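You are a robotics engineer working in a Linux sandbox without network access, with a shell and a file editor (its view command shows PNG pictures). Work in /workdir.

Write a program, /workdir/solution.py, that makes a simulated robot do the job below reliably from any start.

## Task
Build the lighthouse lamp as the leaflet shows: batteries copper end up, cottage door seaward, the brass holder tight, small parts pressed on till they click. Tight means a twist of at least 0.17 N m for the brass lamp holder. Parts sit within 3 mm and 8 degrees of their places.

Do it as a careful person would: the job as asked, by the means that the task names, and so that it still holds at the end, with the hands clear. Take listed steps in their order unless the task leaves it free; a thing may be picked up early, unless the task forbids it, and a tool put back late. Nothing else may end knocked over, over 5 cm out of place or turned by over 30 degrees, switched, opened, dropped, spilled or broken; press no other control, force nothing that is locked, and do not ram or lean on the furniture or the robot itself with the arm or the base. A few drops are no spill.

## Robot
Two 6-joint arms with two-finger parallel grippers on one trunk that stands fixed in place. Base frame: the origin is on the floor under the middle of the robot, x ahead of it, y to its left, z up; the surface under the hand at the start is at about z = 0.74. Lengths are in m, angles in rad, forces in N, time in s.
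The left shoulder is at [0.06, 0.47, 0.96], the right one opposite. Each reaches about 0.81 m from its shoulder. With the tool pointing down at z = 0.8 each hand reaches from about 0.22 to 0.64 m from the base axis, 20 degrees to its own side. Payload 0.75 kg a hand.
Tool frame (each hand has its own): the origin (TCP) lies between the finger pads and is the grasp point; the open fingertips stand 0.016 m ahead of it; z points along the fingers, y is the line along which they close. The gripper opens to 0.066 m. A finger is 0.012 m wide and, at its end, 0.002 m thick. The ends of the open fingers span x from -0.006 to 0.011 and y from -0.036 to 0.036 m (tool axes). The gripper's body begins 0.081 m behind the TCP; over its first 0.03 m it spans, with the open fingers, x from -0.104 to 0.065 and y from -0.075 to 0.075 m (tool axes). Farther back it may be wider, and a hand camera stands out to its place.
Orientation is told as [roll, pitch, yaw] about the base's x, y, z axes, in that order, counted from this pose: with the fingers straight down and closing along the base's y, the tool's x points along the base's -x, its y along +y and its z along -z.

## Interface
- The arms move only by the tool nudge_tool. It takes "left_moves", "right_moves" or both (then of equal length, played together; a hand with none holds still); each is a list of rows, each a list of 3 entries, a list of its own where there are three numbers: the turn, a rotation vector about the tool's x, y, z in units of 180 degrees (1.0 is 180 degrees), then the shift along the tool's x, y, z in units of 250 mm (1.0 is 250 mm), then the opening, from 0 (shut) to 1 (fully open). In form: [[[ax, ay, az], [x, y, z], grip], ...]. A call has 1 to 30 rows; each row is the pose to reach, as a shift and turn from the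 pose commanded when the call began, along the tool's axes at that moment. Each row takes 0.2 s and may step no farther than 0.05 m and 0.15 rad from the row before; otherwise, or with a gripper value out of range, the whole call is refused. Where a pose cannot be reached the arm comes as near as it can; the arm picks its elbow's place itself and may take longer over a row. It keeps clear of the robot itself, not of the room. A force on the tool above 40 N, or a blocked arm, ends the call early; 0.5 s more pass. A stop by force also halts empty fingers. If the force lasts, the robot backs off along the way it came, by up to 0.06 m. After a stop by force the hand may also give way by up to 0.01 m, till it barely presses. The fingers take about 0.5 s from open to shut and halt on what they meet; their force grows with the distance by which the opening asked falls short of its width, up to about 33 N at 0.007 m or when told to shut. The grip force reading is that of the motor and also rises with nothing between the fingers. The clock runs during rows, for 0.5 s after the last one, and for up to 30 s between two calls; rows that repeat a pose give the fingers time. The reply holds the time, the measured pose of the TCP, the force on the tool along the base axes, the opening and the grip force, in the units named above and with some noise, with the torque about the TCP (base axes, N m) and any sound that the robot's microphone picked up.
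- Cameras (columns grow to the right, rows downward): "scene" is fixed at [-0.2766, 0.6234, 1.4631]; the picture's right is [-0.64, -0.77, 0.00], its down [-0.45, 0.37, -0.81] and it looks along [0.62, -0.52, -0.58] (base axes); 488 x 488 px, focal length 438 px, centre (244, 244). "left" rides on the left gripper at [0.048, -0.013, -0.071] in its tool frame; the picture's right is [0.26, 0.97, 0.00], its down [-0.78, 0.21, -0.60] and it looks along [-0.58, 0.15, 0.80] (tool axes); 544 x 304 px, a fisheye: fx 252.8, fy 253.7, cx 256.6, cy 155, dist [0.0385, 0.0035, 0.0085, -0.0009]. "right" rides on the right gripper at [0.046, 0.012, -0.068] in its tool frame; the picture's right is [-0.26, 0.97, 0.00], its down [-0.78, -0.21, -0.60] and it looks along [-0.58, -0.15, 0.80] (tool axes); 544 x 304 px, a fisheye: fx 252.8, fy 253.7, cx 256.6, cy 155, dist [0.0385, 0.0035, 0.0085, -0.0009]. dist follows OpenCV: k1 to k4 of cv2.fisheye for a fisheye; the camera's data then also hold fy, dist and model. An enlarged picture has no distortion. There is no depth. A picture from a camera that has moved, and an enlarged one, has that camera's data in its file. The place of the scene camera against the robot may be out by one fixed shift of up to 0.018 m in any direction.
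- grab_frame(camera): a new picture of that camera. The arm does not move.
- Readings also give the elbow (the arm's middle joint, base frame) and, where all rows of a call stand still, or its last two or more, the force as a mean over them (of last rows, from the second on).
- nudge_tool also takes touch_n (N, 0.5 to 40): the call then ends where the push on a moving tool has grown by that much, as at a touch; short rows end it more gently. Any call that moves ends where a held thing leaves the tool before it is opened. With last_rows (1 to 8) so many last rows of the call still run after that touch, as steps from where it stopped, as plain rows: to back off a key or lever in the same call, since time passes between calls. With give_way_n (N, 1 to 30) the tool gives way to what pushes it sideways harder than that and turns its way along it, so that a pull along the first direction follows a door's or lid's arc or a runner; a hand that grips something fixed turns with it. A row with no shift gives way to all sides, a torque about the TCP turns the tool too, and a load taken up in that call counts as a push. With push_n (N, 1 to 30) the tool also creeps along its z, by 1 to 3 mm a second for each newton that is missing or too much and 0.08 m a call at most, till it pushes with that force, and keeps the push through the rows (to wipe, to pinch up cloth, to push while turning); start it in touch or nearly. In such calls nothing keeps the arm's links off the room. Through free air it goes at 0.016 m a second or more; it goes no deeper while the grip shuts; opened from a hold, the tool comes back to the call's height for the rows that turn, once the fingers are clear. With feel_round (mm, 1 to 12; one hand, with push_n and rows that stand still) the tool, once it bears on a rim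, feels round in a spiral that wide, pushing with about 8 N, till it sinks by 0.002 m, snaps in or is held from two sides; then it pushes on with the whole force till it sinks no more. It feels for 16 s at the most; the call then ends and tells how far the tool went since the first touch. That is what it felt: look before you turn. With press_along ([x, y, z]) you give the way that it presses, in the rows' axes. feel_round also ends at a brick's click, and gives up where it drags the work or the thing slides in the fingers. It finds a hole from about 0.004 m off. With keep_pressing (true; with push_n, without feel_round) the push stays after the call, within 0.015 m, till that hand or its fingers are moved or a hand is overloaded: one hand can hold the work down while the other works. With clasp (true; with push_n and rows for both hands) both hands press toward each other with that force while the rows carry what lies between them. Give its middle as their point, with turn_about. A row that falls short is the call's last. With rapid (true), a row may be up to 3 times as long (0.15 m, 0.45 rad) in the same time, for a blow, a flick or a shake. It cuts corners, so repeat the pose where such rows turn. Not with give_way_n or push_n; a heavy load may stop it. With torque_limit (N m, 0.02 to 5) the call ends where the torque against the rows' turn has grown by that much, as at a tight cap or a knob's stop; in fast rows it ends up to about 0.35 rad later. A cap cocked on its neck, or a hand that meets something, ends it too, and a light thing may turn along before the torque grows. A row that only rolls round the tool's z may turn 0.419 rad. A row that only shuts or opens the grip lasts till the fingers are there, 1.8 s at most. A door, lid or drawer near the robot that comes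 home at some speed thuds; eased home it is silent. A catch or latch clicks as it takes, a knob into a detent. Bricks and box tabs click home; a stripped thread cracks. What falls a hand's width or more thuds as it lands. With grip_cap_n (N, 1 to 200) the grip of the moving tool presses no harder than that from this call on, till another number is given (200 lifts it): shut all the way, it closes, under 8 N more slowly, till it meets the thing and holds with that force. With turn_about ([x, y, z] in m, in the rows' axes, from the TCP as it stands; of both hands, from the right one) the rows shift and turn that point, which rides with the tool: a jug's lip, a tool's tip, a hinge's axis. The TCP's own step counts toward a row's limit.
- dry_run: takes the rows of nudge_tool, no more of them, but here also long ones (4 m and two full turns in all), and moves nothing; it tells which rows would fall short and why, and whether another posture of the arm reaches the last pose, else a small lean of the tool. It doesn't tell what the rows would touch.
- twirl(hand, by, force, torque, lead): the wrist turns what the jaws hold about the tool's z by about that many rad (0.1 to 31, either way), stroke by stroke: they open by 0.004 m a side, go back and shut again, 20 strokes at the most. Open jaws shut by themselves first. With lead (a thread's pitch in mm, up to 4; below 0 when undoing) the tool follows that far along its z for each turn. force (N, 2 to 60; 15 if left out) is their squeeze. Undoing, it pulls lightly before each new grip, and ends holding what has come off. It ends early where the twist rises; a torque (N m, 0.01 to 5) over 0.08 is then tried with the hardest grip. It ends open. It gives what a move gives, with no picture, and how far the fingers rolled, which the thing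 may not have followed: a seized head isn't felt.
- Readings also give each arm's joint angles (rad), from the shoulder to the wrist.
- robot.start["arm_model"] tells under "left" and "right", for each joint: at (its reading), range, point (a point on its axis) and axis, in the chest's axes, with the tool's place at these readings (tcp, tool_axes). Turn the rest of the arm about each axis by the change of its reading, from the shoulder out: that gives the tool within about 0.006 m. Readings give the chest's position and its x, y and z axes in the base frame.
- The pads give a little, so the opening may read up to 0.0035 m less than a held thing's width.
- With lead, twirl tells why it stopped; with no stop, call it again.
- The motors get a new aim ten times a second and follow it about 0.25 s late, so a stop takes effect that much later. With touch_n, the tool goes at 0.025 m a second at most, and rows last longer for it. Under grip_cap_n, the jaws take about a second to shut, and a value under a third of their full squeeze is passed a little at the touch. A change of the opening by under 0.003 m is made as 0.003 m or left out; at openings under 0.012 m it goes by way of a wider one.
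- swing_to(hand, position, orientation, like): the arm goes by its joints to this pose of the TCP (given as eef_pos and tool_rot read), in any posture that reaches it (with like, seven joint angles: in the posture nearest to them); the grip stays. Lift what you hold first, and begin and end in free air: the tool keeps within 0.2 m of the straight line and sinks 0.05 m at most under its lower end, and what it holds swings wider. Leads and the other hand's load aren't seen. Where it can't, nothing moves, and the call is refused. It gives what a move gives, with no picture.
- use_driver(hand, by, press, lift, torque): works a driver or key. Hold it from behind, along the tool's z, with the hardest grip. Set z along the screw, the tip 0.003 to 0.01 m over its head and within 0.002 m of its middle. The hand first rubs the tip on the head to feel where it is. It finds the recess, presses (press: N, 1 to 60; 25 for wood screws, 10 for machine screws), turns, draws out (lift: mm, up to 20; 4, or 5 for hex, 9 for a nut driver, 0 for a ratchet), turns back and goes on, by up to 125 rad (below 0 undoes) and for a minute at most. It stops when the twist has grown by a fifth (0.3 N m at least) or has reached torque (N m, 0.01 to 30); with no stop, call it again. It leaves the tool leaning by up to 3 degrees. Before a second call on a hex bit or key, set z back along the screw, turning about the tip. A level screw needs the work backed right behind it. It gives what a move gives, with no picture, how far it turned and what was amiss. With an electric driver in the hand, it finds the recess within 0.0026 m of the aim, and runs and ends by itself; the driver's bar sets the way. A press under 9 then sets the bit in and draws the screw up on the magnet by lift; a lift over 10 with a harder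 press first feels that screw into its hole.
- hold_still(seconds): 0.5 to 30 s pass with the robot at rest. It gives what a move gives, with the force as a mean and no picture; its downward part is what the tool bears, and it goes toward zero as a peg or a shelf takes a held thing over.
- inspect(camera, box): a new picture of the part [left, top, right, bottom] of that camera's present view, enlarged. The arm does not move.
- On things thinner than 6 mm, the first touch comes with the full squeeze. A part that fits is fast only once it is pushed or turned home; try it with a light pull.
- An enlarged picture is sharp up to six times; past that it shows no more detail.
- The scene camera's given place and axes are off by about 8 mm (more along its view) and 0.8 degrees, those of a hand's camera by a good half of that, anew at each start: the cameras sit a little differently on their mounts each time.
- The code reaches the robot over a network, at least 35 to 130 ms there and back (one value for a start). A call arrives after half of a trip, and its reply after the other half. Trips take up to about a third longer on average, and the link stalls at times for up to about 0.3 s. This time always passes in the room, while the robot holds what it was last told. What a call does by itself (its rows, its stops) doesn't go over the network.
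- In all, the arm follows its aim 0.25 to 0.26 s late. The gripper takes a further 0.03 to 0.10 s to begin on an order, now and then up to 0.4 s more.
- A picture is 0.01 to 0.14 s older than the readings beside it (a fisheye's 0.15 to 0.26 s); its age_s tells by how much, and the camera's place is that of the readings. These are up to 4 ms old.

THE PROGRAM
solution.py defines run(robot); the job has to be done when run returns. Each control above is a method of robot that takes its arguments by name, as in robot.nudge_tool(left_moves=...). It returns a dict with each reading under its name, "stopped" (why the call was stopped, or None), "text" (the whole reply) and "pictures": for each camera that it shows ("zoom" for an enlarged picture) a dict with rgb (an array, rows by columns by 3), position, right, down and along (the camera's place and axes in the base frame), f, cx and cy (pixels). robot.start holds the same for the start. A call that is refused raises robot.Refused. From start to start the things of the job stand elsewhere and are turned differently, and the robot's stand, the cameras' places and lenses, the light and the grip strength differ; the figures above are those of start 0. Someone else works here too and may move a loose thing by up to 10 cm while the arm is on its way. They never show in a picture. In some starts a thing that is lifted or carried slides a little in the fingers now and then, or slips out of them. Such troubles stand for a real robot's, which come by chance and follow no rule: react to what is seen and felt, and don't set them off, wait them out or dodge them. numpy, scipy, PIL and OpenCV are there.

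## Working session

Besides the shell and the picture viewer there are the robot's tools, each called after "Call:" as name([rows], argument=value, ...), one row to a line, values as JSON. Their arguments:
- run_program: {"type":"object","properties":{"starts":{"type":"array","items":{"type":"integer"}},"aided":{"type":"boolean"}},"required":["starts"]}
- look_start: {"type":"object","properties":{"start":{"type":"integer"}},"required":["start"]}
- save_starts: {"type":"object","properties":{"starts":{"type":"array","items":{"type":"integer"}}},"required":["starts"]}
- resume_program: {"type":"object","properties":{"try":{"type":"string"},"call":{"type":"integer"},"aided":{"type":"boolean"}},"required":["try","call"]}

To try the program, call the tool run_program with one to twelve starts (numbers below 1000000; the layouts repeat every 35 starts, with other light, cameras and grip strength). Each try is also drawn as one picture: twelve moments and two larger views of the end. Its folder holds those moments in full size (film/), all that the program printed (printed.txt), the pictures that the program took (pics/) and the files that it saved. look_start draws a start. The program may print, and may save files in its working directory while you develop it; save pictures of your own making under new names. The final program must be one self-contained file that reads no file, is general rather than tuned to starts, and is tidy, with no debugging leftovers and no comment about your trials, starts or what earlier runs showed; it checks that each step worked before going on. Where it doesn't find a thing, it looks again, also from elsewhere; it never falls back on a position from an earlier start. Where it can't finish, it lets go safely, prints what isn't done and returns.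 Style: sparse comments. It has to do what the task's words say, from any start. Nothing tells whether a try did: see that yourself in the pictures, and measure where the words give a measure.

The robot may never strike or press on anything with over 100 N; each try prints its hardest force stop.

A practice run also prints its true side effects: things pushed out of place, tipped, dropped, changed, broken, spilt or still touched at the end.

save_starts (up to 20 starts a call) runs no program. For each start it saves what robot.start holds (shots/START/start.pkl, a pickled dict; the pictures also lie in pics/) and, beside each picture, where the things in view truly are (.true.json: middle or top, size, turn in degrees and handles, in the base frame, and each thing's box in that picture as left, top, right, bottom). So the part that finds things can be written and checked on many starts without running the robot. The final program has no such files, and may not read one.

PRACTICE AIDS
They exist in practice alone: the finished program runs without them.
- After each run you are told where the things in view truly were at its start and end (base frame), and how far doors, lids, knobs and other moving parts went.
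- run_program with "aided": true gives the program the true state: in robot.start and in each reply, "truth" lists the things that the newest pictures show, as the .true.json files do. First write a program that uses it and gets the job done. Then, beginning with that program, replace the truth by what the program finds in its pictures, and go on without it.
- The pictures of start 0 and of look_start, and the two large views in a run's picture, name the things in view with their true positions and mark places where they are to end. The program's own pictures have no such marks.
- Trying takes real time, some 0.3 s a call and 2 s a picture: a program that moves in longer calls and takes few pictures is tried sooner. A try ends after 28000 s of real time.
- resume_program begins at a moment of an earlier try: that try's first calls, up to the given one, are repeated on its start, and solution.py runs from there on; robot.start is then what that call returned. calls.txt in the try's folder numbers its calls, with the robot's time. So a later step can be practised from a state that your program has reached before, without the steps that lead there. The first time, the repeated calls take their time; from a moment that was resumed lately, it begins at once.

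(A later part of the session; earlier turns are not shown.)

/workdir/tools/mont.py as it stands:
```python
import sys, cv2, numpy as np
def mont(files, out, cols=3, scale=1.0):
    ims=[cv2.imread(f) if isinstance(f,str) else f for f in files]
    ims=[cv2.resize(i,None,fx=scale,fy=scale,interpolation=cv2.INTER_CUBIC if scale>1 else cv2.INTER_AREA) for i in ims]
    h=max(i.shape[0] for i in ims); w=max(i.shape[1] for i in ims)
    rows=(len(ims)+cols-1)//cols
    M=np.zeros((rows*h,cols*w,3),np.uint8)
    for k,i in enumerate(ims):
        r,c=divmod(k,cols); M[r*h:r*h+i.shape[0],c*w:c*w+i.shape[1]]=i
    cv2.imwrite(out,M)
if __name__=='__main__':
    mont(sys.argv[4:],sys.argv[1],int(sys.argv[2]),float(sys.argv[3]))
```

View /workdir/v/a.png

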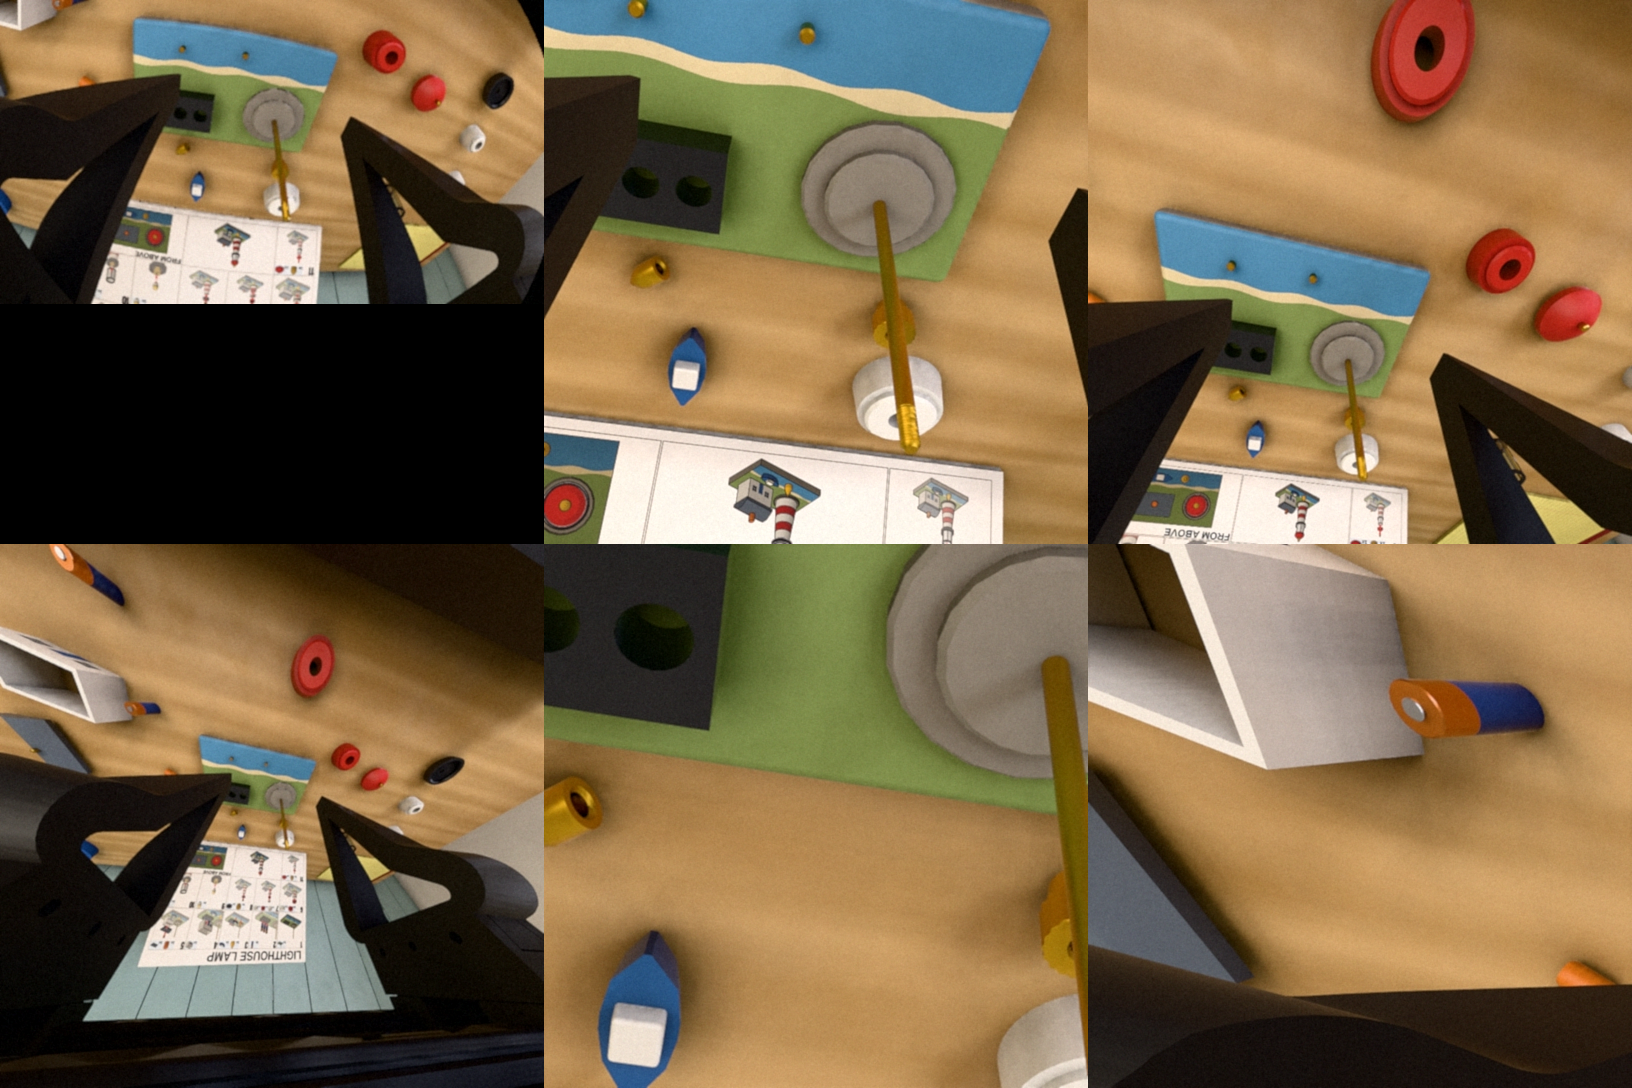

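```bash
cd /workdir; mkdir -p exp; cat > tools/xlib.py <<'E'
"""development helper: simple motion + logging"""
import numpy as np, pickle, math
from scipy.spatial.transform import Rotation as Ro
R0=np.diag([-1.,1,-1])
def rv(v): return Ro.from_rotvec(np.asarray(v,float)).as_matrix()
def lg(R): return Ro.from_matrix(R).as_rotvec()
def rpy2R(a): return Ro.from_euler('xyz',a).as_matrix()@R0
def R2rpy(R): return Ro.from_matrix(R@R0).as_euler('xyz')
def Rz(a): return rv([0,0,a])
def Ry(a): return rv([0,a,0])
def Rx(a): return rv([a,0,0])
class X:
    def __init__(s,robot):
        s.r=robot; s.last=robot.start; s.log=[('start',{},robot.start,{})]
        s.cmd={h:s.pose(h) for h in ('left','right')}; s.g={'left':1.,'right':1.}
    def call(s,name,**k):
        r=getattr(s.r,name)(**k)
        if 'time' in r: s.last=r
        s.log.append((name,k,r,dict(s.cmd)))
        return r
    def pose(s,h): return np.array(s.last[h+'_eef_pos']),rpy2R(s.last[h+'_tool_rot'])
    def swing(s,h,p,R,**k):
        s.cmd[h]=(np.array(p,float),R)
        return s.call('swing_to',hand=h,position=list(map(float,p)),orientation=list(map(float,R2rpy(R))),**k)
    def rows(s,h,poses,**k):
        r=None
        while poses:
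            ch,poses=poses[:30],poses[30:]
            p0,Ra=s.cmd[h]
            rows=[[(lg(Ra.T@R)/np.pi).tolist(),(Ra.T@(p-p0)/0.25).tolist(),float(g)] for p,R,g in ch]
            s.cmd[h]=(np.array(ch[-1][0]),ch[-1][1]); s.g[h]=ch[-1][2]
            r=s.call('nudge_tool',**{h+'_moves':rows},**k)
            if r['stopped']:
                s.cmd[h]=s.pose(h); break
        return r
    def line(s,h,p,R=None,g=None,step=0.04,astep=0.13,hold=0):
        p0,Ra=s.cmd[h]; R=Ra if R is None else R; g=s.g[h] if g is None else g
        p=np.array(p,float); w=lg(Ra.T@R)
        n=max(1,math.ceil(np.linalg.norm(p-p0)/step),math.ceil(np.linalg.norm(w)/astep))
        return [(p0+(p-p0)*i/n,Ra@rv(w*i/n),g) for i in range(1,n+1)]+[(p,R,g)]*hold
    def move(s,h,p,R=None,g=None,step=0.04,astep=0.13,hold=0,**k):
        return s.rows(h,s.line(h,p,R,g,step,astep,hold),**k)
    def grip(s,h,g,**k): return s.move(h,s.cmd[h][0],g=g,hold=1,**k)
    def zoom(s,cam,box): return s.call('inspect',camera=cam,box=[float(b) for b in box])['pictures']['zoom']
    def zoom_at(s,cam,P,rad):
        c=s.r.start['pictures'][cam]; A=np.array([c['right'],c['down'],c['along']]).T; o=np.array(c['position'])
        if cam!='scene':
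            p0=np.array(s.r.start[cam+'_eef_pos']); Ra=rpy2R(s.r.start[cam+'_tool_rot']); p,R=s.pose(cam)
            A=R@Ra.T@A; o=p+R@Ra.T@(o-p0)
        v=A.T@(np.array(P)-o); d=np.linalg.norm(v)
        if cam=='scene': u=np.array([c['cx'],c['cy']])+c['f']*v[:2]/v[2]; W,H=488,488
        else:
            th=math.acos(v[2]/d); u=np.array([c['cx'],c['cy']])+c['f']*th*(1+.0385*th*th)*v[:2]/np.linalg.norm(v[:2]); W,H=544,304
        r=c['f']*rad/d
        b=[np.clip(u[0]-r,0,W-8),np.clip(u[1]-r,0,H-8),np.clip(u[0]+r,8,W),np.clip(u[1]+r,8,H)]
        return s.zoom(cam,b)
    def save(s): pickle.dump(s.log,open('log.pkl','wb'))
E
cat > solution.py <<'E'
import sys; sys.path.insert(0,'/workdir/tools')
from xlib import *
def run(robot):
    x=X(robot); h='left'; f=open('o.txt','w')
    def rep(tag):
        p,R=x.pose(h); pc,Rc=x.cmd[h]
        print(tag,'t',x.last['time'],'err mm',np.round((p-pc)*1e3,1),'mrad',np.round(lg(R@Rc.T)*1e3),'F',x.last.get(h+'_mean force',x.last[h+'_force']),file=f)
    x.swing('right',[0.3,-0.3,1.0],R0)
    P=np.array([0.38,0.12,0.98])
    x.swing(h,P,R0); rep('swing')
    for ax in range(3):
        for d in [1,1,1,1,1,1,-1,-1,-1,-1,-1,-1,-1,-1,1,1]:
            e=np.zeros(3); e[ax]=d*0.001
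            x.move(h,x.cmd[h][0]+e); rep(f'ax{ax} {d}')
    x.call('hold_still',seconds=3); rep('hold3')
    x.call('hold_still',seconds=10); rep('hold10')
    for k in range(4):
        x.move(h,P+np.array([0.04*(-1)**k,0.04*(-1)**(k//2),0.03])); x.move(h,P); rep('approach')
        x.call('hold_still',seconds=1); rep('hold1')
        x.rows(h,[(P+a*np.array([1,1,1.]),R0,1) for a in (0.006,-0.005,0.004,-0.003,0.002,-0.001,0)]); rep('dither')
    x.save()
E
```

```text
(no output)
```

Call:
run_program(starts=[1])

```text
start 1: the program ran to its end; ended at 77 s after 68 calls; force stops 0; side effects: none; picture: runs/006_start1/film.png
truly, at the start (base frame, m): tower ring middle [0.583, 0.261, 0.754], turned -14.0 degrees; tower ring middle [0.236, 0.201, 0.754], turned -34.0 degrees; tower ring middle [0.499, 0.581, 0.754], turned -4.0 degrees; tower ring middle [0.327, 0.309, 0.754], turned 2.0 degrees; tower ring middle [0.398, 0.54, 0.754], turned 44.0 degrees; night light battery middle [0.228, -0.027, 0.765], turned -49.0 degrees; night light battery middle [0.481, -0.005, 0.765], turned -42.0 degrees; night light battery middle [0.323, -0.021, 0.765], turned -134.0 degrees; lighthouse gallery middle [0.309, 0.521, 0.749], turned 133.0 degrees; lantern glass middle [0.549, 0.442, 0.767], turned 35.0 degrees; lantern dome middle [0.355, 0.395, 0.759], turned -51.0 degrees; toy cottage middle [0.313, -0.096, 0.769], turned -102.0 degrees; cottage roof middle [0.415, -0.207, 0.758], turned 4.0 degrees; brass lamp holder middle [0.517, 0.239, 0.751], turned -80.0 degrees; night light bulb middle [0.538, -0.004, 0.748], turned 164.0 degrees; brass finial middle [0.512, 0.101, 0.747], turned -48.0 degrees
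truly, at the end (base frame, m): tower ring middle [0.583, 0.261, 0.754], turned -14.0 degrees; tower ring middle [0.236, 0.201, 0.754], turned -34.0 degrees; tower ring middle [0.499, 0.581, 0.754], turned -4.0 degrees; tower ring middle [0.327, 0.309, 0.754], turned 2.0 degrees; tower ring middle [0.398, 0.54, 0.754], turned 44.0 degrees; night light battery middle [0.228, -0.027, 0.765], turned -49.0 degrees; night light battery middle [0.481, -0.005, 0.765], turned -42.0 degrees; night light battery middle [0.323, -0.021, 0.765], turned -134.0 degrees; lighthouse gallery middle [0.309, 0.521, 0.749], turned 133.0 degrees; lantern glass middle [0.549, 0.442, 0.767], turned 35.0 degrees; lantern dome middle [0.355, 0.395, 0.759], turned -51.0 degrees; toy cottage middle [0.313, -0.096, 0.769], turned -102.0 degrees; cottage roof middle [0.415, -0.207, 0.758], turned 4.0 degrees; brass lamp holder middle [0.517, 0.239, 0.751], turned -80.0 degrees; night light bulb middle [0.538, -0.004, 0.748], turned 164.0 degrees; brass finial middle [0.512, 0.101, 0.747], turned -48.0 degrees
```

```bash
cd /workdir; d=$(ls -d runs/* | tail -1); cat $d/o.txt
```

```text
swing t 3.7 err mm [-3.6  2.6 -7.6] mrad [16. 12. -5.] F [-2.9, 3.2, -0.3]
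ax0 1 t 4.4 err mm [-4.2  2.1 -7.3] mrad [14. 12. -5.] F [-1.2, 2.9, -1.2]
ax0 1 t 5.2 err mm [-3.2  1.  -6.4] mrad [10.  9. -4.] F [-3.4, 2.0, -1.0]
ax0 1 t 6.0 err mm [-3.2  1.5 -6.3] mrad [10.  7. -2.] F [-4.3, 4.2, -1.0]
ax0 1 t 6.8 err mm [-2.5  1.  -6.4] mrad [ 8.  7. -2.] F [-3.4, 3.6, -1.5]
ax0 1 t 7.5 err mm [-2.5  1.  -6.7] mrad [10.  7. -2.] F [-3.4, 3.0, -1.5]
ax0 1 t 8.3 err mm [-2.7  1.3 -7. ] mrad [10.  7. -2.] F [-3.5, 2.8, -1.6]
ax0 -1 t 9.1 err mm [-1.6  1.3 -7. ] mrad [10.  7. -2.] F [-1.1, 1.3, -1.2]
ax0 -1 t 9.9 err mm [-0.6  1.3 -7. ] mrad [10.  7. -2.] F [1.2, -0.2, 0.8]
ax0 -1 t 10.6 err mm [ 0.3  1.3 -7.1] mrad [10.  7. -2.] F [0.8, -1.6, 0.0]
ax0 -1 t 11.4 err mm [ 1.3  1.3 -7.2] mrad [10.  9. -2.] F [1.7, -0.9, 1.5]
ax0 -1 t 12.2 err mm [ 0.9  1.5 -9. ] mrad [12. 12. -0.] F [0.4, -0.3, -0.5]
ax0 -1 t 13.0 err mm [ 1.4  1.2 -9. ] mrad [12. 12. -0.] F [0.9, -0.4, -0.3]
ax0 -1 t 13.8 err mm [ 1.9  1.7 -9.5] mrad [14. 14. -0.] F [2.8, -1.8, 0.4]
ax0 -1 t 14.5 err mm [  1.1   1.7 -11.3] mrad [17. 17. -0.] F [3.4, -3.4, 1.0]
ax0 1 t 15.3 err mm [  0.    1.7 -11.3] mrad [17. 17. -0.] F [1.5, -1.1, 0.0]
ax0 1 t 16.1 err mm [ -1.    1.7 -11.2] mrad [17. 17. -0.] F [0.5, -0.6, 0.1]
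ax1 1 t 16.9 err mm [ -1.    0.7 -11.2] mrad [17. 17. -0.] F [1.0, 0.1, -0.4]
ax1 1 t 17.6 err mm [ -1.   -0.3 -11.2] mrad [17. 17. -0.] F [2.3, -1.7, 1.1]
ax1 1 t 18.4 err mm [ -0.9  -0.5 -11.7] mrad [19. 19. -2.] F [3.4, -3.5, 0.8]
ax1 1 t 19.2 err mm [ -0.8  -0.8 -12.2] mrad [21. 21. -2.] F [3.1, -2.8, 0.0]
ax1 1 t 19.9 err mm [ -1.1  -0.6 -14.2] mrad [25. 23. -2.] F [3.5, -3.5, 0.6]
ax1 1 t 20.7 err mm [ -1.4  -0.4 -15.7] mrad [26. 26. -2.] F [4.3, -3.7, -0.1]
ax1 -1 t 21.5 err mm [ -1.5   0.7 -15.6] mrad [26. 26. -2.] F [1.3, -1.7, -1.0]
ax1 -1 t 22.3 err mm [ -1.5   1.7 -15.4] mrad [26. 24. -2.] F [0.6, -0.3, -1.2]
ax1 -1 t 23.0 err mm [ -1.2   2.3 -14. ] mrad [23. 23. -2.] F [-1.0, 1.2, -1.4]
ax1 -1 t 23.8 err mm [ -0.6   2.7 -13.1] mrad [21. 21. -0.] F [-1.9, 2.1, -2.0]
ax1 -1 t 24.6 err mm [ -0.4   3.1 -12.4] mrad [19. 19. -0.] F [-1.8, 2.2, -1.5]
ax1 -1 t 25.4 err mm [ -0.6   3.1 -11.3] mrad [17. 19. -0.] F [-1.7, 2.2, -1.3]
ax1 -1 t 26.1 err mm [-0.1  3.4 -9.5] mrad [16. 16. -0.] F [-1.9, 2.1, -1.8]
ax1 -1 t 26.9 err mm [-0.9  2.4 -8.2] mrad [14. 14. -0.] F [-2.5, 3.4, 0.1]
ax1 1 t 27.7 err mm [-0.8  1.3 -8.1] mrad [14. 14. -0.] F [-0.5, -0.3, -0.2]
ax1 1 t 28.4 err mm [-0.8  0.3 -8.1] mrad [14. 14. -0.] F [-0.8, 0.4, 0.4]
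ax2 1 t 29.2 err mm [-0.8  0.3 -9.2] mrad [14. 14. -0.] F [0.0, -1.0, 0.4]
ax2 1 t 30.0 err mm [ -0.8   0.3 -10.2] mrad [14. 14. -0.] F [0.2, 0.8, -0.2]
ax2 1 t 30.8 err mm [ -1.2   0.8 -11.1] mrad [16. 16. -0.] F [-1.0, 0.9, -1.0]
ax2 1 t 31.6 err mm [ -1.7   1.5 -12. ] mrad [17. 19. -0.] F [-2.7, 1.9, -1.5]
ax2 1 t 32.3 err mm [ -1.9   1.8 -12.8] mrad [19. 19. -0.] F [0.0, 0.5, -1.6]
ax2 1 t 33.1 err mm [ -1.7   1.7 -12.9] mrad [19. 19. -0.] F [-1.4, 2.1, -0.9]
ax2 -1 t 33.9 err mm [ -1.7   1.6 -11.4] mrad [19. 19. -0.] F [-2.0, 2.3, -1.2]
ax2 -1 t 34.7 err mm [ -1.4   1.5 -10.4] mrad [19. 19. -0.] F [1.3, -0.9, 0.8]
ax2 -1 t 35.4 err mm [-1.   1.1 -9.4] mrad [15. 18. -0.] F [1.7, -1.5, 0.8]
ax2 -1 t 36.2 err mm [-1.1  0.9 -8.5] mrad [15. 16. -0.] F [1.2, -1.4, 0.0]
ax2 -1 t 37.0 err mm [-0.8  0.6 -7.6] mrad [12. 14. -0.] F [0.3, -0.9, 1.3]
ax2 -1 t 37.8 err mm [-0.8  0.6 -6.7] mrad [12. 14. -0.] F [1.2, -1.5, 1.1]
ax2 -1 t 38.5 err mm [-0.7  0.5 -6.9] mrad [12. 14. -0.] F [2.2, -1.7, 1.3]
ax2 -1 t 39.3 err mm [-0.6  0.4 -6.7] mrad [12. 12. -0.] F [0.8, -1.6, 1.4]
ax2 1 t 40.1 err mm [-0.7  0.4 -7.8] mrad [12. 14. -0.] F [1.6, -1.7, 0.1]
ax2 1 t 40.9 err mm [-0.7  0.4 -8.9] mrad [12. 14. -0.] F [0.8, -0.1, -1.3]
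hold3 t 44.4 err mm [-0.8  0.5 -8.9] mrad [12. 14. -0.] F [0.04, -0.04, -0.31]
hold10 t 55.0 err mm [-1.   0.6 -8.9] mrad [12. 14. -0.] F [0.06, 0.04, -0.17]
approach t 56.9 err mm [-1.   0.5 -8. ] mrad [14. 16. -5.] F [0.9, -2.7, 0.5]
hold1 t 58.5 err mm [-1.   0.5 -8.3] mrad [12. 14. -5.] F [1.5, -1.9, 1.23]
dither t 60.5 err mm [-0.4  1.3 -9.4] mrad [12. 14. -0.] F [0.9, -1.3, 1.3]
approach t 62.4 err mm [-5.   1.8 -8. ] mrad [12. 14. -2.] F [-3.1, 2.8, -2.4]
hold1 t 64.0 err mm [-4.2  1.1 -8.1] mrad [12. 14. -2.] F [-2.94, 2.98, -1.15]
dither t 66.0 err mm [-2.   1.7 -6.3] mrad [10. 12. -0.] F [-2.2, 3.4, -0.8]
approach t 67.9 err mm [  1.6   1.2 -15.1] mrad [25. 26. -0.] F [3.1, -4.0, 0.4]
hold1 t 69.5 err mm [  0.9   1.8 -16. ] mrad [25. 26. -0.] F [3.97, -4.06, 0.71]
dither t 71.5 err mm [ -0.9   1.8 -16.2] mrad [26. 28. -0.] F [1.1, -1.7, -1.8]
approach t 73.4 err mm [ -0.5   2.3 -16.8] mrad [26. 26.  5.] F [2.9, -3.5, 0.6]
hold1 t 75.0 err mm [ -0.4   2.3 -16.8] mrad [24. 26.  3.] F [3.67, -3.96, 0.52]
dither t 76.9 err mm [ -1.6   1.3 -15.3] mrad [25. 26. -0.] F [1.6, -2.5, 0.3]
```

```bash
cd /workdir; python3 - <<'E'
import pickle, numpy as np, json
for s in range(0,35,3):
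    d=pickle.load(open(f'shots/{s}/start.pkl','rb'))
    m=d['arm_model']
    t=json.load(open(f'shots/{s}/pics/000_scene.true.json'))['things'][0]['foot_top_z'][0]
    P=np.array(m['left']['point']); 
    c=d['pictures']['left']
    print(s,t,d['chest position'],P[1],m['right']['point'][1],np.round([np.linalg.norm(P[3]-P[1]),np.linalg.norm(P[5]-P[3]),np.linalg.norm(np.array(m['left']['tcp'])-P[5])],4),d['left_eef_pos'],d['right_eef_pos'],c['f'],c['fy'],c['cx'],c['cy'],c['dist'],d['pictures']['right']['f'],d['pictures']['scene']['f'])
import sys; sys.path.insert(0,'tools')
from xlib import *
for s in range(0,12,3):
    d=pickle.load(open(f'shots/{s}/start.pkl','rb'))
    for h in ('left','right'):
        c=d['pictures'][h]; R=np.array(d['arm_model'][h]['tool_axes']).T; p=np.array(d[h+'_eef_pos'])
        print(s,h,np.round(R.T@(c['position']-p),4),np.round(R.T@c['along'],4),np.round(R.T@c['right'],4))
E
python3 tools/mont.py v/a.png 6 0.55 shots/{9,10,11,12,13,14,15,16,17,18,19,20,21,22,23,24,25,26,27,28,29,30,31,32,33,34}/pics/000_scene.png
```

```text
0 0.74 [0.0, -0.0001, 0.96] [0.06 0.47 0.  ] [0.06, -0.47, 0.0] [0.3058 0.3    0.1997] [0.427, 0.2792, 1.0304] [0.2855, -0.0399, 1.0376] 252.8 253.7 256.6 155.0 [ 0.0385  0.0035  0.0085 -0.0009] 252.8 437.8
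3 0.74 [-0.0, 0.0001, 0.9599] [0.06 0.47 0.  ] [0.06, -0.47, 0.0] [0.3058 0.3    0.1997] [0.464, 0.374, 1.0191] [0.3395, -0.0917, 0.9885] 252.8 253.7 256.6 155.0 [ 0.0385  0.0035  0.0085 -0.0009] 252.8 541.5
6 0.74 [0.0001, -0.0, 0.96] [0.06 0.47 0.  ] [0.06, -0.47, 0.0] [0.3058 0.2999 0.1997] [0.2878, 0.4199, 1.0515] [0.2858, 0.0335, 0.9555] 252.8 253.7 256.6 155.0 [ 0.0385  0.0035  0.0085 -0.0009] 252.8 670.4
9 0.74 [0.0, -0.0, 0.9599] [0.06 0.47 0.  ] [0.06, -0.47, 0.0] [0.3058 0.3    0.1997] [0.3476, 0.3759, 1.0742] [0.3517, -0.0212, 0.9826] 252.8 253.7 256.6 155.0 [ 0.0385  0.0035  0.0085 -0.0009] 252.8 585.8
12 0.74 [-0.0, 0.0001, 0.9599] [0.06 0.47 0.  ] [0.06, -0.47, 0.0] [0.3059 0.3    0.1997] [0.3514, 0.4813, 1.0037] [0.2871, 0.0207, 0.9946] 252.8 253.7 256.6 155.0 [ 0.0385  0.0035  0.0085 -0.0009] 252.8 609.7
15 0.74 [-0.0, 0.0001, 0.9598] [0.06 0.47 0.  ] [0.06, -0.47, 0.0] [0.3058 0.3    0.1997] [0.3878, 0.2737, 1.0488] [0.3371, -0.1028, 1.0131] 252.8 253.7 256.6 155.0 [ 0.0385  0.0035  0.0085 -0.0009] 252.8 603.6
18 0.74 [-0.0001, 0.0, 0.96] [0.06 0.47 0.  ] [0.06, -0.47, 0.0] [0.3058 0.3    0.1997] [0.3419, 0.24, 1.0828] [0.3392, -0.0933, 0.9778] 252.8 253.7 256.6 155.0 [ 0.0385  0.0035  0.0085 -0.0009] 252.8 499.3
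21 0.74 [0.0001, 0.0002, 0.9599] [0.06 0.47 0.  ] [0.06, -0.47, 0.0] [0.3059 0.3001 0.1997] [0.3861, 0.4347, 1.004] [0.3518, 0.0017, 0.9556] 252.8 253.7 256.6 155.0 [ 0.0385  0.0035  0.0085 -0.0009] 252.8 670.4
24 0.74 [0.0001, -0.0, 0.96] [0.06 0.47 0.  ] [0.06, -0.47, 0.0] [0.3059 0.3    0.1997] [0.3612, 0.2093, 0.9912] [0.3294, -0.1259, 0.9908] 252.8 253.7 256.6 155.0 [ 0.0385  0.0035  0.0085 -0.0009] 252.8 670.4
27 0.74 [0.0, 0.0, 0.9601] [0.06 0.47 0.  ] [0.06, -0.47, 0.0] [0.3058 0.3    0.1997] [0.2832, 0.0573, 1.0651] [0.3686, -0.2539, 1.0028] 252.8 253.7 256.6 155.0 [ 0.0385  0.0035  0.0085 -0.0009] 252.8 622.3
30 0.74 [-0.0001, -0.0001, 0.96] [0.06 0.47 0.  ] [0.06, -0.47, 0.0] [0.3058 0.3    0.1997] [0.3755, 0.1813, 0.9884] [0.2656, -0.1124, 1.0827] 252.8 253.7 256.6 155.0 [ 0.0385  0.0035  0.0085 -0.0009] 252.8 502.3
33 0.74 [-0.0001, 0.0002, 0.9601] [0.06 0.47 0.  ] [0.06, -0.47, 0.0] [0.3059 0.2999 0.1997] [0.3645, 0.2042, 1.0477] [0.3266, -0.1325, 1.0098] 252.8 253.7 256.6 155.0 [ 0.0385  0.0035  0.0085 -0.0009] 252.8 609.6
0 left [ 0.0469 -0.0121 -0.0704] [-0.5764  0.1518  0.803 ] [0.2561 0.9667 0.0012]
0 right [ 0.0456  0.0117 -0.068 ] [-0.5766 -0.1534  0.8027] [-0.2554  0.9668  0.0013]
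3 left [ 0.047  -0.0125 -0.0705] [-0.5768  0.1514  0.8027] [0.256  0.9666 0.0019]
3 right [ 0.0479  0.0124 -0.0715] [-0.5768 -0.1542  0.8022] [-0.256   0.9667  0.0018]
6 left [ 0.0489 -0.0125 -0.0706] [-0.5768  0.1504  0.803 ] [0.2548 0.967  0.0019]
6 right [ 0.048   0.0132 -0.0711] [-0.5764 -0.155   0.8023] [-0.2569  0.9663  0.0022]
9 left [ 0.0493 -0.0123 -0.0704] [-0.5764  0.1521  0.8028] [ 2.548e-01  9.670e-01 -4.000e-04]
9 right [ 0.0484  0.0132 -0.071 ] [-0.5761 -0.1533  0.803 ] [-0.2574  0.9662  0.    ]
```

View /workdir/v/a.png

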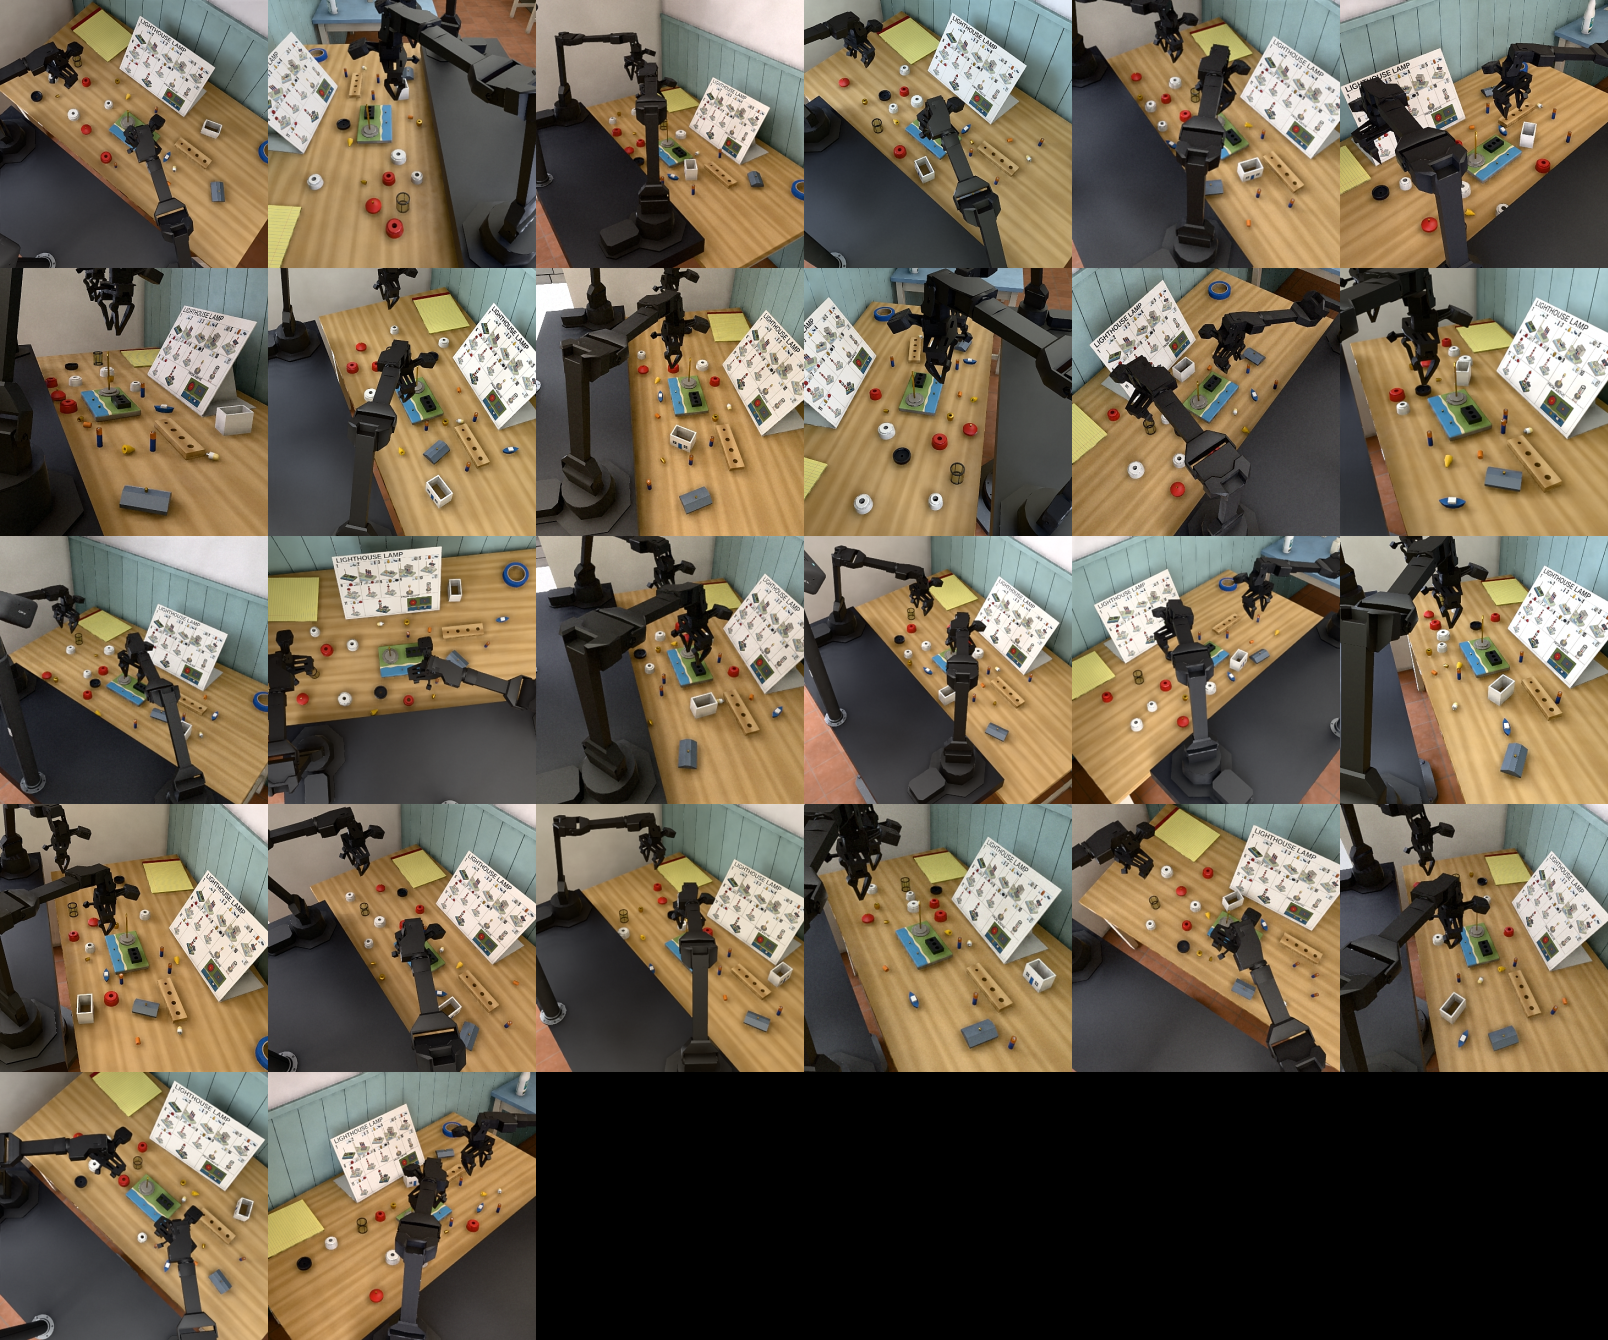

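```bash
cd /workdir; cat >> tools/xlib.py <<'E'
SH={'left':np.array([0.06,0.47,0.96]),'right':np.array([0.06,-0.47,0.96])}
LO=np.array([-3.05,-1.815,0.035,-3.05,-1.83,-3.05]); HI=np.array([3.05,1.2217,3.1,3.05,2.199,3.05])
SG={'left':np.array([-1,1,1,-1,1,-1.]),'right':np.ones(6)}
def fk(h,q):
    A=Rz(q[0]); B=A@Ry(q[1]); C=B@Ry(q[2]); R=C@Rz(q[3])@Ry(q[4])@Rz(q[5])
    return SH[h]+B@[0.06,0,0.3]+C@[0,0,0.3]+R@[0,0,0.1997],R
def ik(h,p,R):
    w=p-R[:,2]*0.1997-SH[h]; r=math.hypot(w[0],w[1]); d=np.linalg.norm(w); a=math.hypot(.06,.3); b=.3
    if d>a+b-0.004: return None
    q0=math.atan2(w[1],w[0]); up=math.atan2(r,w[2])-math.acos((a*a+d*d-b*b)/(2*a*d)); q1=up-math.atan2(.06,.3)
    q2=math.pi-math.acos((a*a+b*b-d*d)/(2*a*b))+math.atan2(.06,.3)
    M=(Rz(q0)@Ry(q1+q2)).T@R
    q=np.array([q0,q1,q2,math.atan2(M[1,2],M[0,2]),math.acos(M[2,2]),math.atan2(M[2,1],-M[2,0])])
    return q if (q>LO+.03).all() and (q<HI-.03).all() else None
def joints(r,h): return np.array(r[h+'_joint angles'])[[0,1,3,4,5,6]]*SG[h]
E
cat > solution.py <<'E'
import sys; sys.path.insert(0,'/workdir/tools')
from xlib import *
def run(robot):
    x=X(robot); rng=np.random.default_rng(0)
    B=np.array([0.395,0.125,0.76])
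    x.swing('right',[0.25,-0.4,1.05],R0)
    for h,n in (('left',45),('right',25)):
        s=1 if h=='left' else -1
        x.swing(h,[0.3,0.25*s,1.02],R0)
        k=0
        while k<n:
            yaw=rng.uniform(-1.6,1.6)-0.6*s; t=rng.normal(0,0.25,2)
            R=rv([t[0],t[1],0])@Rz(yaw)@R0
            a=rng.uniform(0.15,0.45); d=rng.uniform(0.24,0.36)
            v=R@np.array([-math.sin(a),rng.uniform(-.05,.1)*s,math.cos(a)])
            p=B-v*d-R@[0.048,-0.013*s,-0.071]
            q=ik(h,p,R)
            if q is None or p[2]<0.96 or p[0]>0.5 or q[4]<0.4 or abs(q[3])>1.2: continue
            if any(ik(h,a_,b_) is None for a_,b_,_ in x.line(h,p,R)): continue
            r=x.move(h,p,R,hold=2)
            if r['stopped']: print(r['stopped'])
            x.zoom_at(h,B+[0,0,.02],0.135); k+=1
        x.swing(h,[0.25,0.45*s,1.05],R0)
    x.save()
E
```

```text
(no output)
```

Call:
run_program(starts=[1], aided=true)

```text
start 1: the program ran to its end; ended at 206 s after 145 calls; force stops 0; side effects: none; picture: runs/007_start1/film.png
truly, at the start (base frame, m): tower ring middle [0.583, 0.261, 0.754], turned -14.0 degrees; tower ring middle [0.236, 0.201, 0.754], turned -34.0 degrees; tower ring middle [0.499, 0.581, 0.754], turned -4.0 degrees; tower ring middle [0.327, 0.309, 0.754], turned 2.0 degrees; tower ring middle [0.398, 0.54, 0.754], turned 44.0 degrees; night light battery middle [0.228, -0.027, 0.765], turned -49.0 degrees; night light battery middle [0.481, -0.005, 0.765], turned -42.0 degrees; night light battery middle [0.323, -0.021, 0.765], turned -134.0 degrees; lighthouse gallery middle [0.309, 0.521, 0.749], turned 133.0 degrees; lantern glass middle [0.549, 0.442, 0.767], turned 35.0 degrees; lantern dome middle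 [0.355, 0.395, 0.759], turned -51.0 degrees; toy cottage middle [0.313, -0.096, 0.769], turned -102.0 degrees; cottage roof middle [0.415, -0.207, 0.758], turned 4.0 degrees; brass lamp holder middle [0.517, 0.239, 0.751], turned -80.0 degrees; night light bulb middle [0.538, -0.004, 0.748], turned 164.0 degrees; brass finial middle [0.512, 0.101, 0.747], turned -48.0 degrees
truly, at the end (base frame, m): tower ring middle [0.583, 0.261, 0.754], turned -14.0 degrees; tower ring middle [0.236, 0.201, 0.754], turned -34.0 degrees; tower ring middle [0.499, 0.581, 0.754], turned -4.0 degrees; tower ring middle [0.327, 0.309, 0.754], turned 2.0 degrees; tower ring middle [0.398, 0.54, 0.754], turned 44.0 degrees; night light battery middle [0.228, -0.027, 0.765], turned -49.0 degrees; night light battery middle [0.481, -0.005, 0.765], turned -42.0 degrees; night light battery middle [0.323, -0.021, 0.765], turned -134.0 degrees; lighthouse gallery middle [0.309, 0.521, 0.749], turned 133.0 degrees; lantern glass middle [0.549, 0.442, 0.767], turned 35.0 degrees; lantern dome middle [0.355, 0.395, 0.759], turned -51.0 degrees; toy cottage middle [0.313, -0.096, 0.769], turned -102.0 degrees; cottage roof middle [0.415, -0.207, 0.758], turned 4.0 degrees; brass lamp holder middle [0.517, 0.239, 0.751], turned -80.0 degrees; night light bulb middle [0.538, -0.004, 0.748], turned 164.0 degrees; brass finial middle [0.512, 0.101, 0.747], turned -48.0 degrees
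```

```bash
cd /workdir; d=$(ls -d runs/* | tail -1); python3 tools/mont.py v/a.png 6 0.5 $(ls $d/pics/*zoom.png | awk 'NR%3==1')
```

```text
(no output)
```

View /workdir/v/a.png

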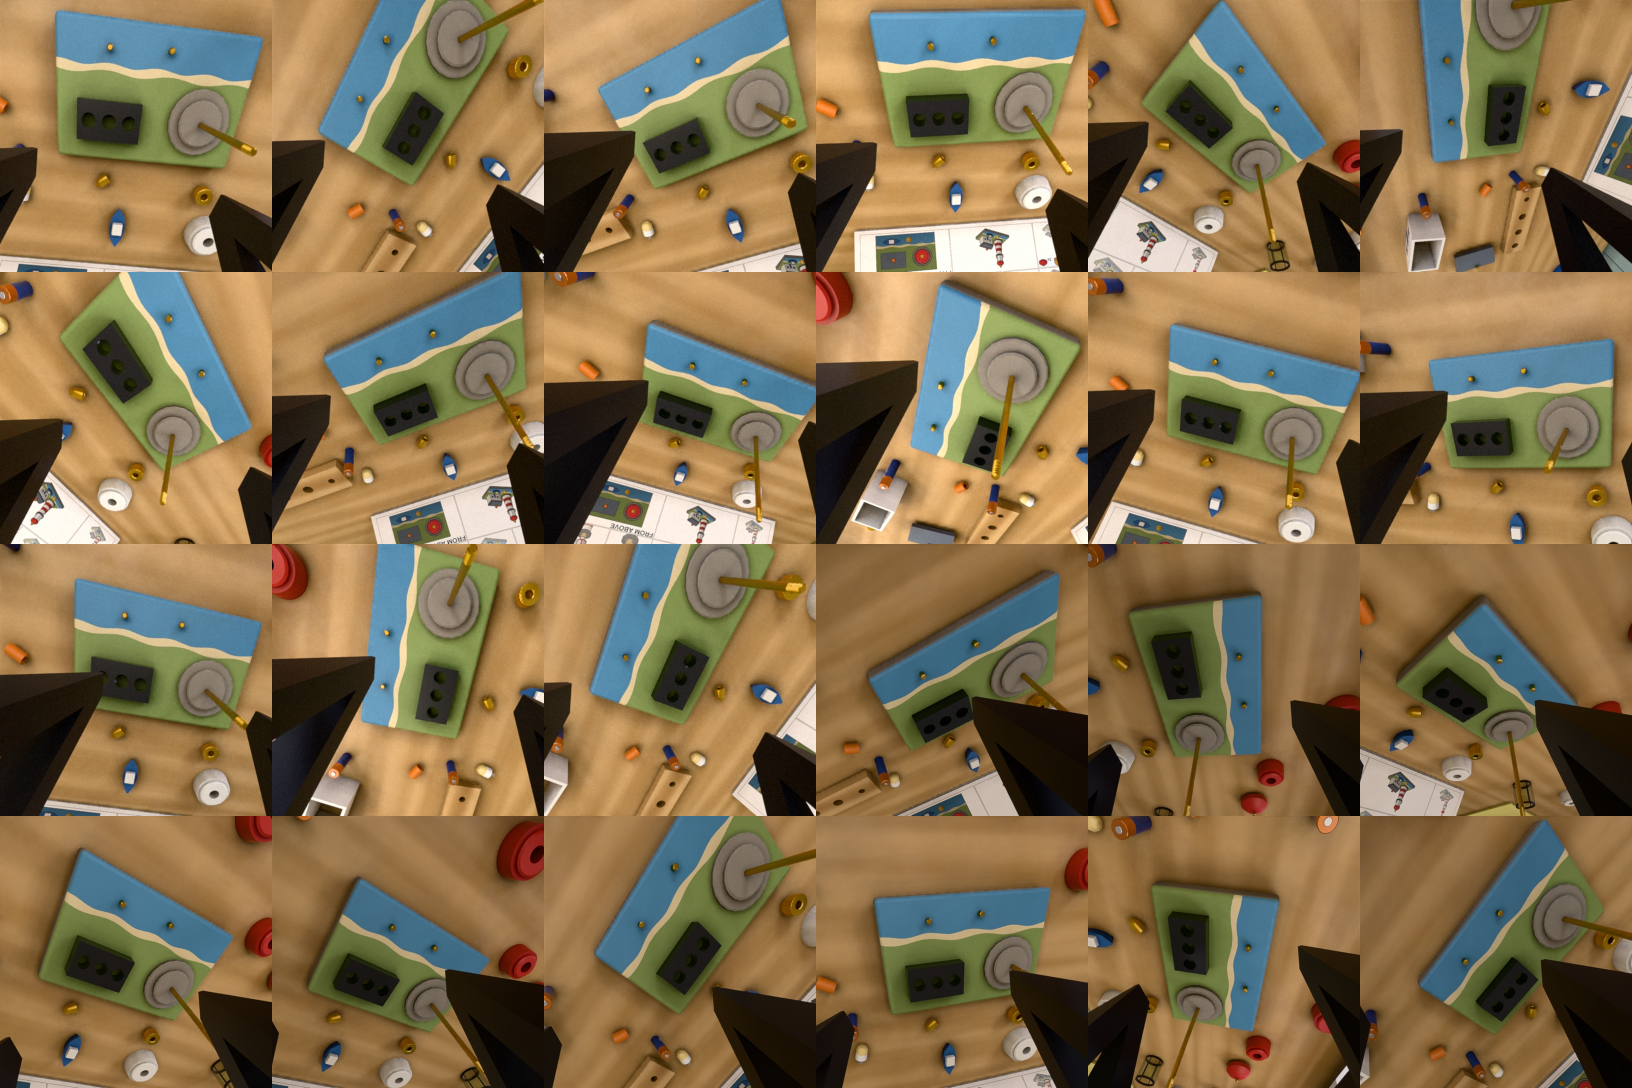

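```bash
cd /workdir; cat > tools/cam.py <<'E'
import numpy as np, cv2, pickle
class Cam:
    def __init__(s,p):
        s.rgb=p['rgb']; s.o=np.array(p['position'],float); A=np.array([p['right'],p['down'],p['along']]).T
        u,_,v=np.linalg.svd(A); s.A=u@v; s.f=p['f']; s.c=np.array([p['cx'],p['cy']])-0.5
    def px(s,P):
        v=(np.asarray(P)-s.o)@s.A; return s.c+s.f*v[...,:2]/v[...,2:]
    def ray(s,u):
        u=(np.asarray(u,float)-s.c)/s.f; d=np.concatenate([u,np.ones(u.shape[:-1]+(1,))],-1)@s.A.T
        return d/np.linalg.norm(d,axis=-1,keepdims=True)
    def at(s,u,z):
        d=s.ray(u); return s.o+d*((z-s.o[2])/d[...,2:])
def rect(c,x0,x1,y0,y1,z,res=0.0003):
    xs=np.arange(x1,x0,-res); ys=np.arange(y1,y0,-res)
    P=np.stack(np.broadcast_arrays(xs[:,None],ys[None,:],z),-1); u=c.px(P).astype(np.float32)
    return cv2.remap(c.rgb,u[...,0],u[...,1],cv2.INTER_CUBIC)
def load(run):
    import glob
    d=glob.glob(f'/workdir/runs/{run:03d}_*')[0]
    L=pickle.load(open(d+'/log.pkl','rb')); out=[]; last=None
    for name,k,r,cmd in L:
        if 'time' in r: last=r
        if name=='inspect': out.append((k['camera'],Cam(r['pictures']['zoom']),last,cmd,r.get('truth')))
    return out
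E
python3 - <<'E'
import sys; sys.path.insert(0,'/workdir/tools')
from cam import *
from mont import mont
D=load(7); T={}
for h,c,l,cmd,t in D:
    for a in t: T[a['name'],tuple(a.get('centre',a.get('top')))]=a
print(len(T),[len(d[4]) for d in D][:20])
for k in list(T.values())[16:]: print(k)
mont([rect(D[i][1],0.30,0.50,0.0,0.26,0.755,0.0004)[...,::-1] for i in (0,9,33,48)],'v/a.png',2)
E
```

```text
16 [16, 16, 16, 16, 16, 16, 16, 16, 16, 16, 16, 16, 16, 16, 16, 16, 16, 16, 16, 16]
```

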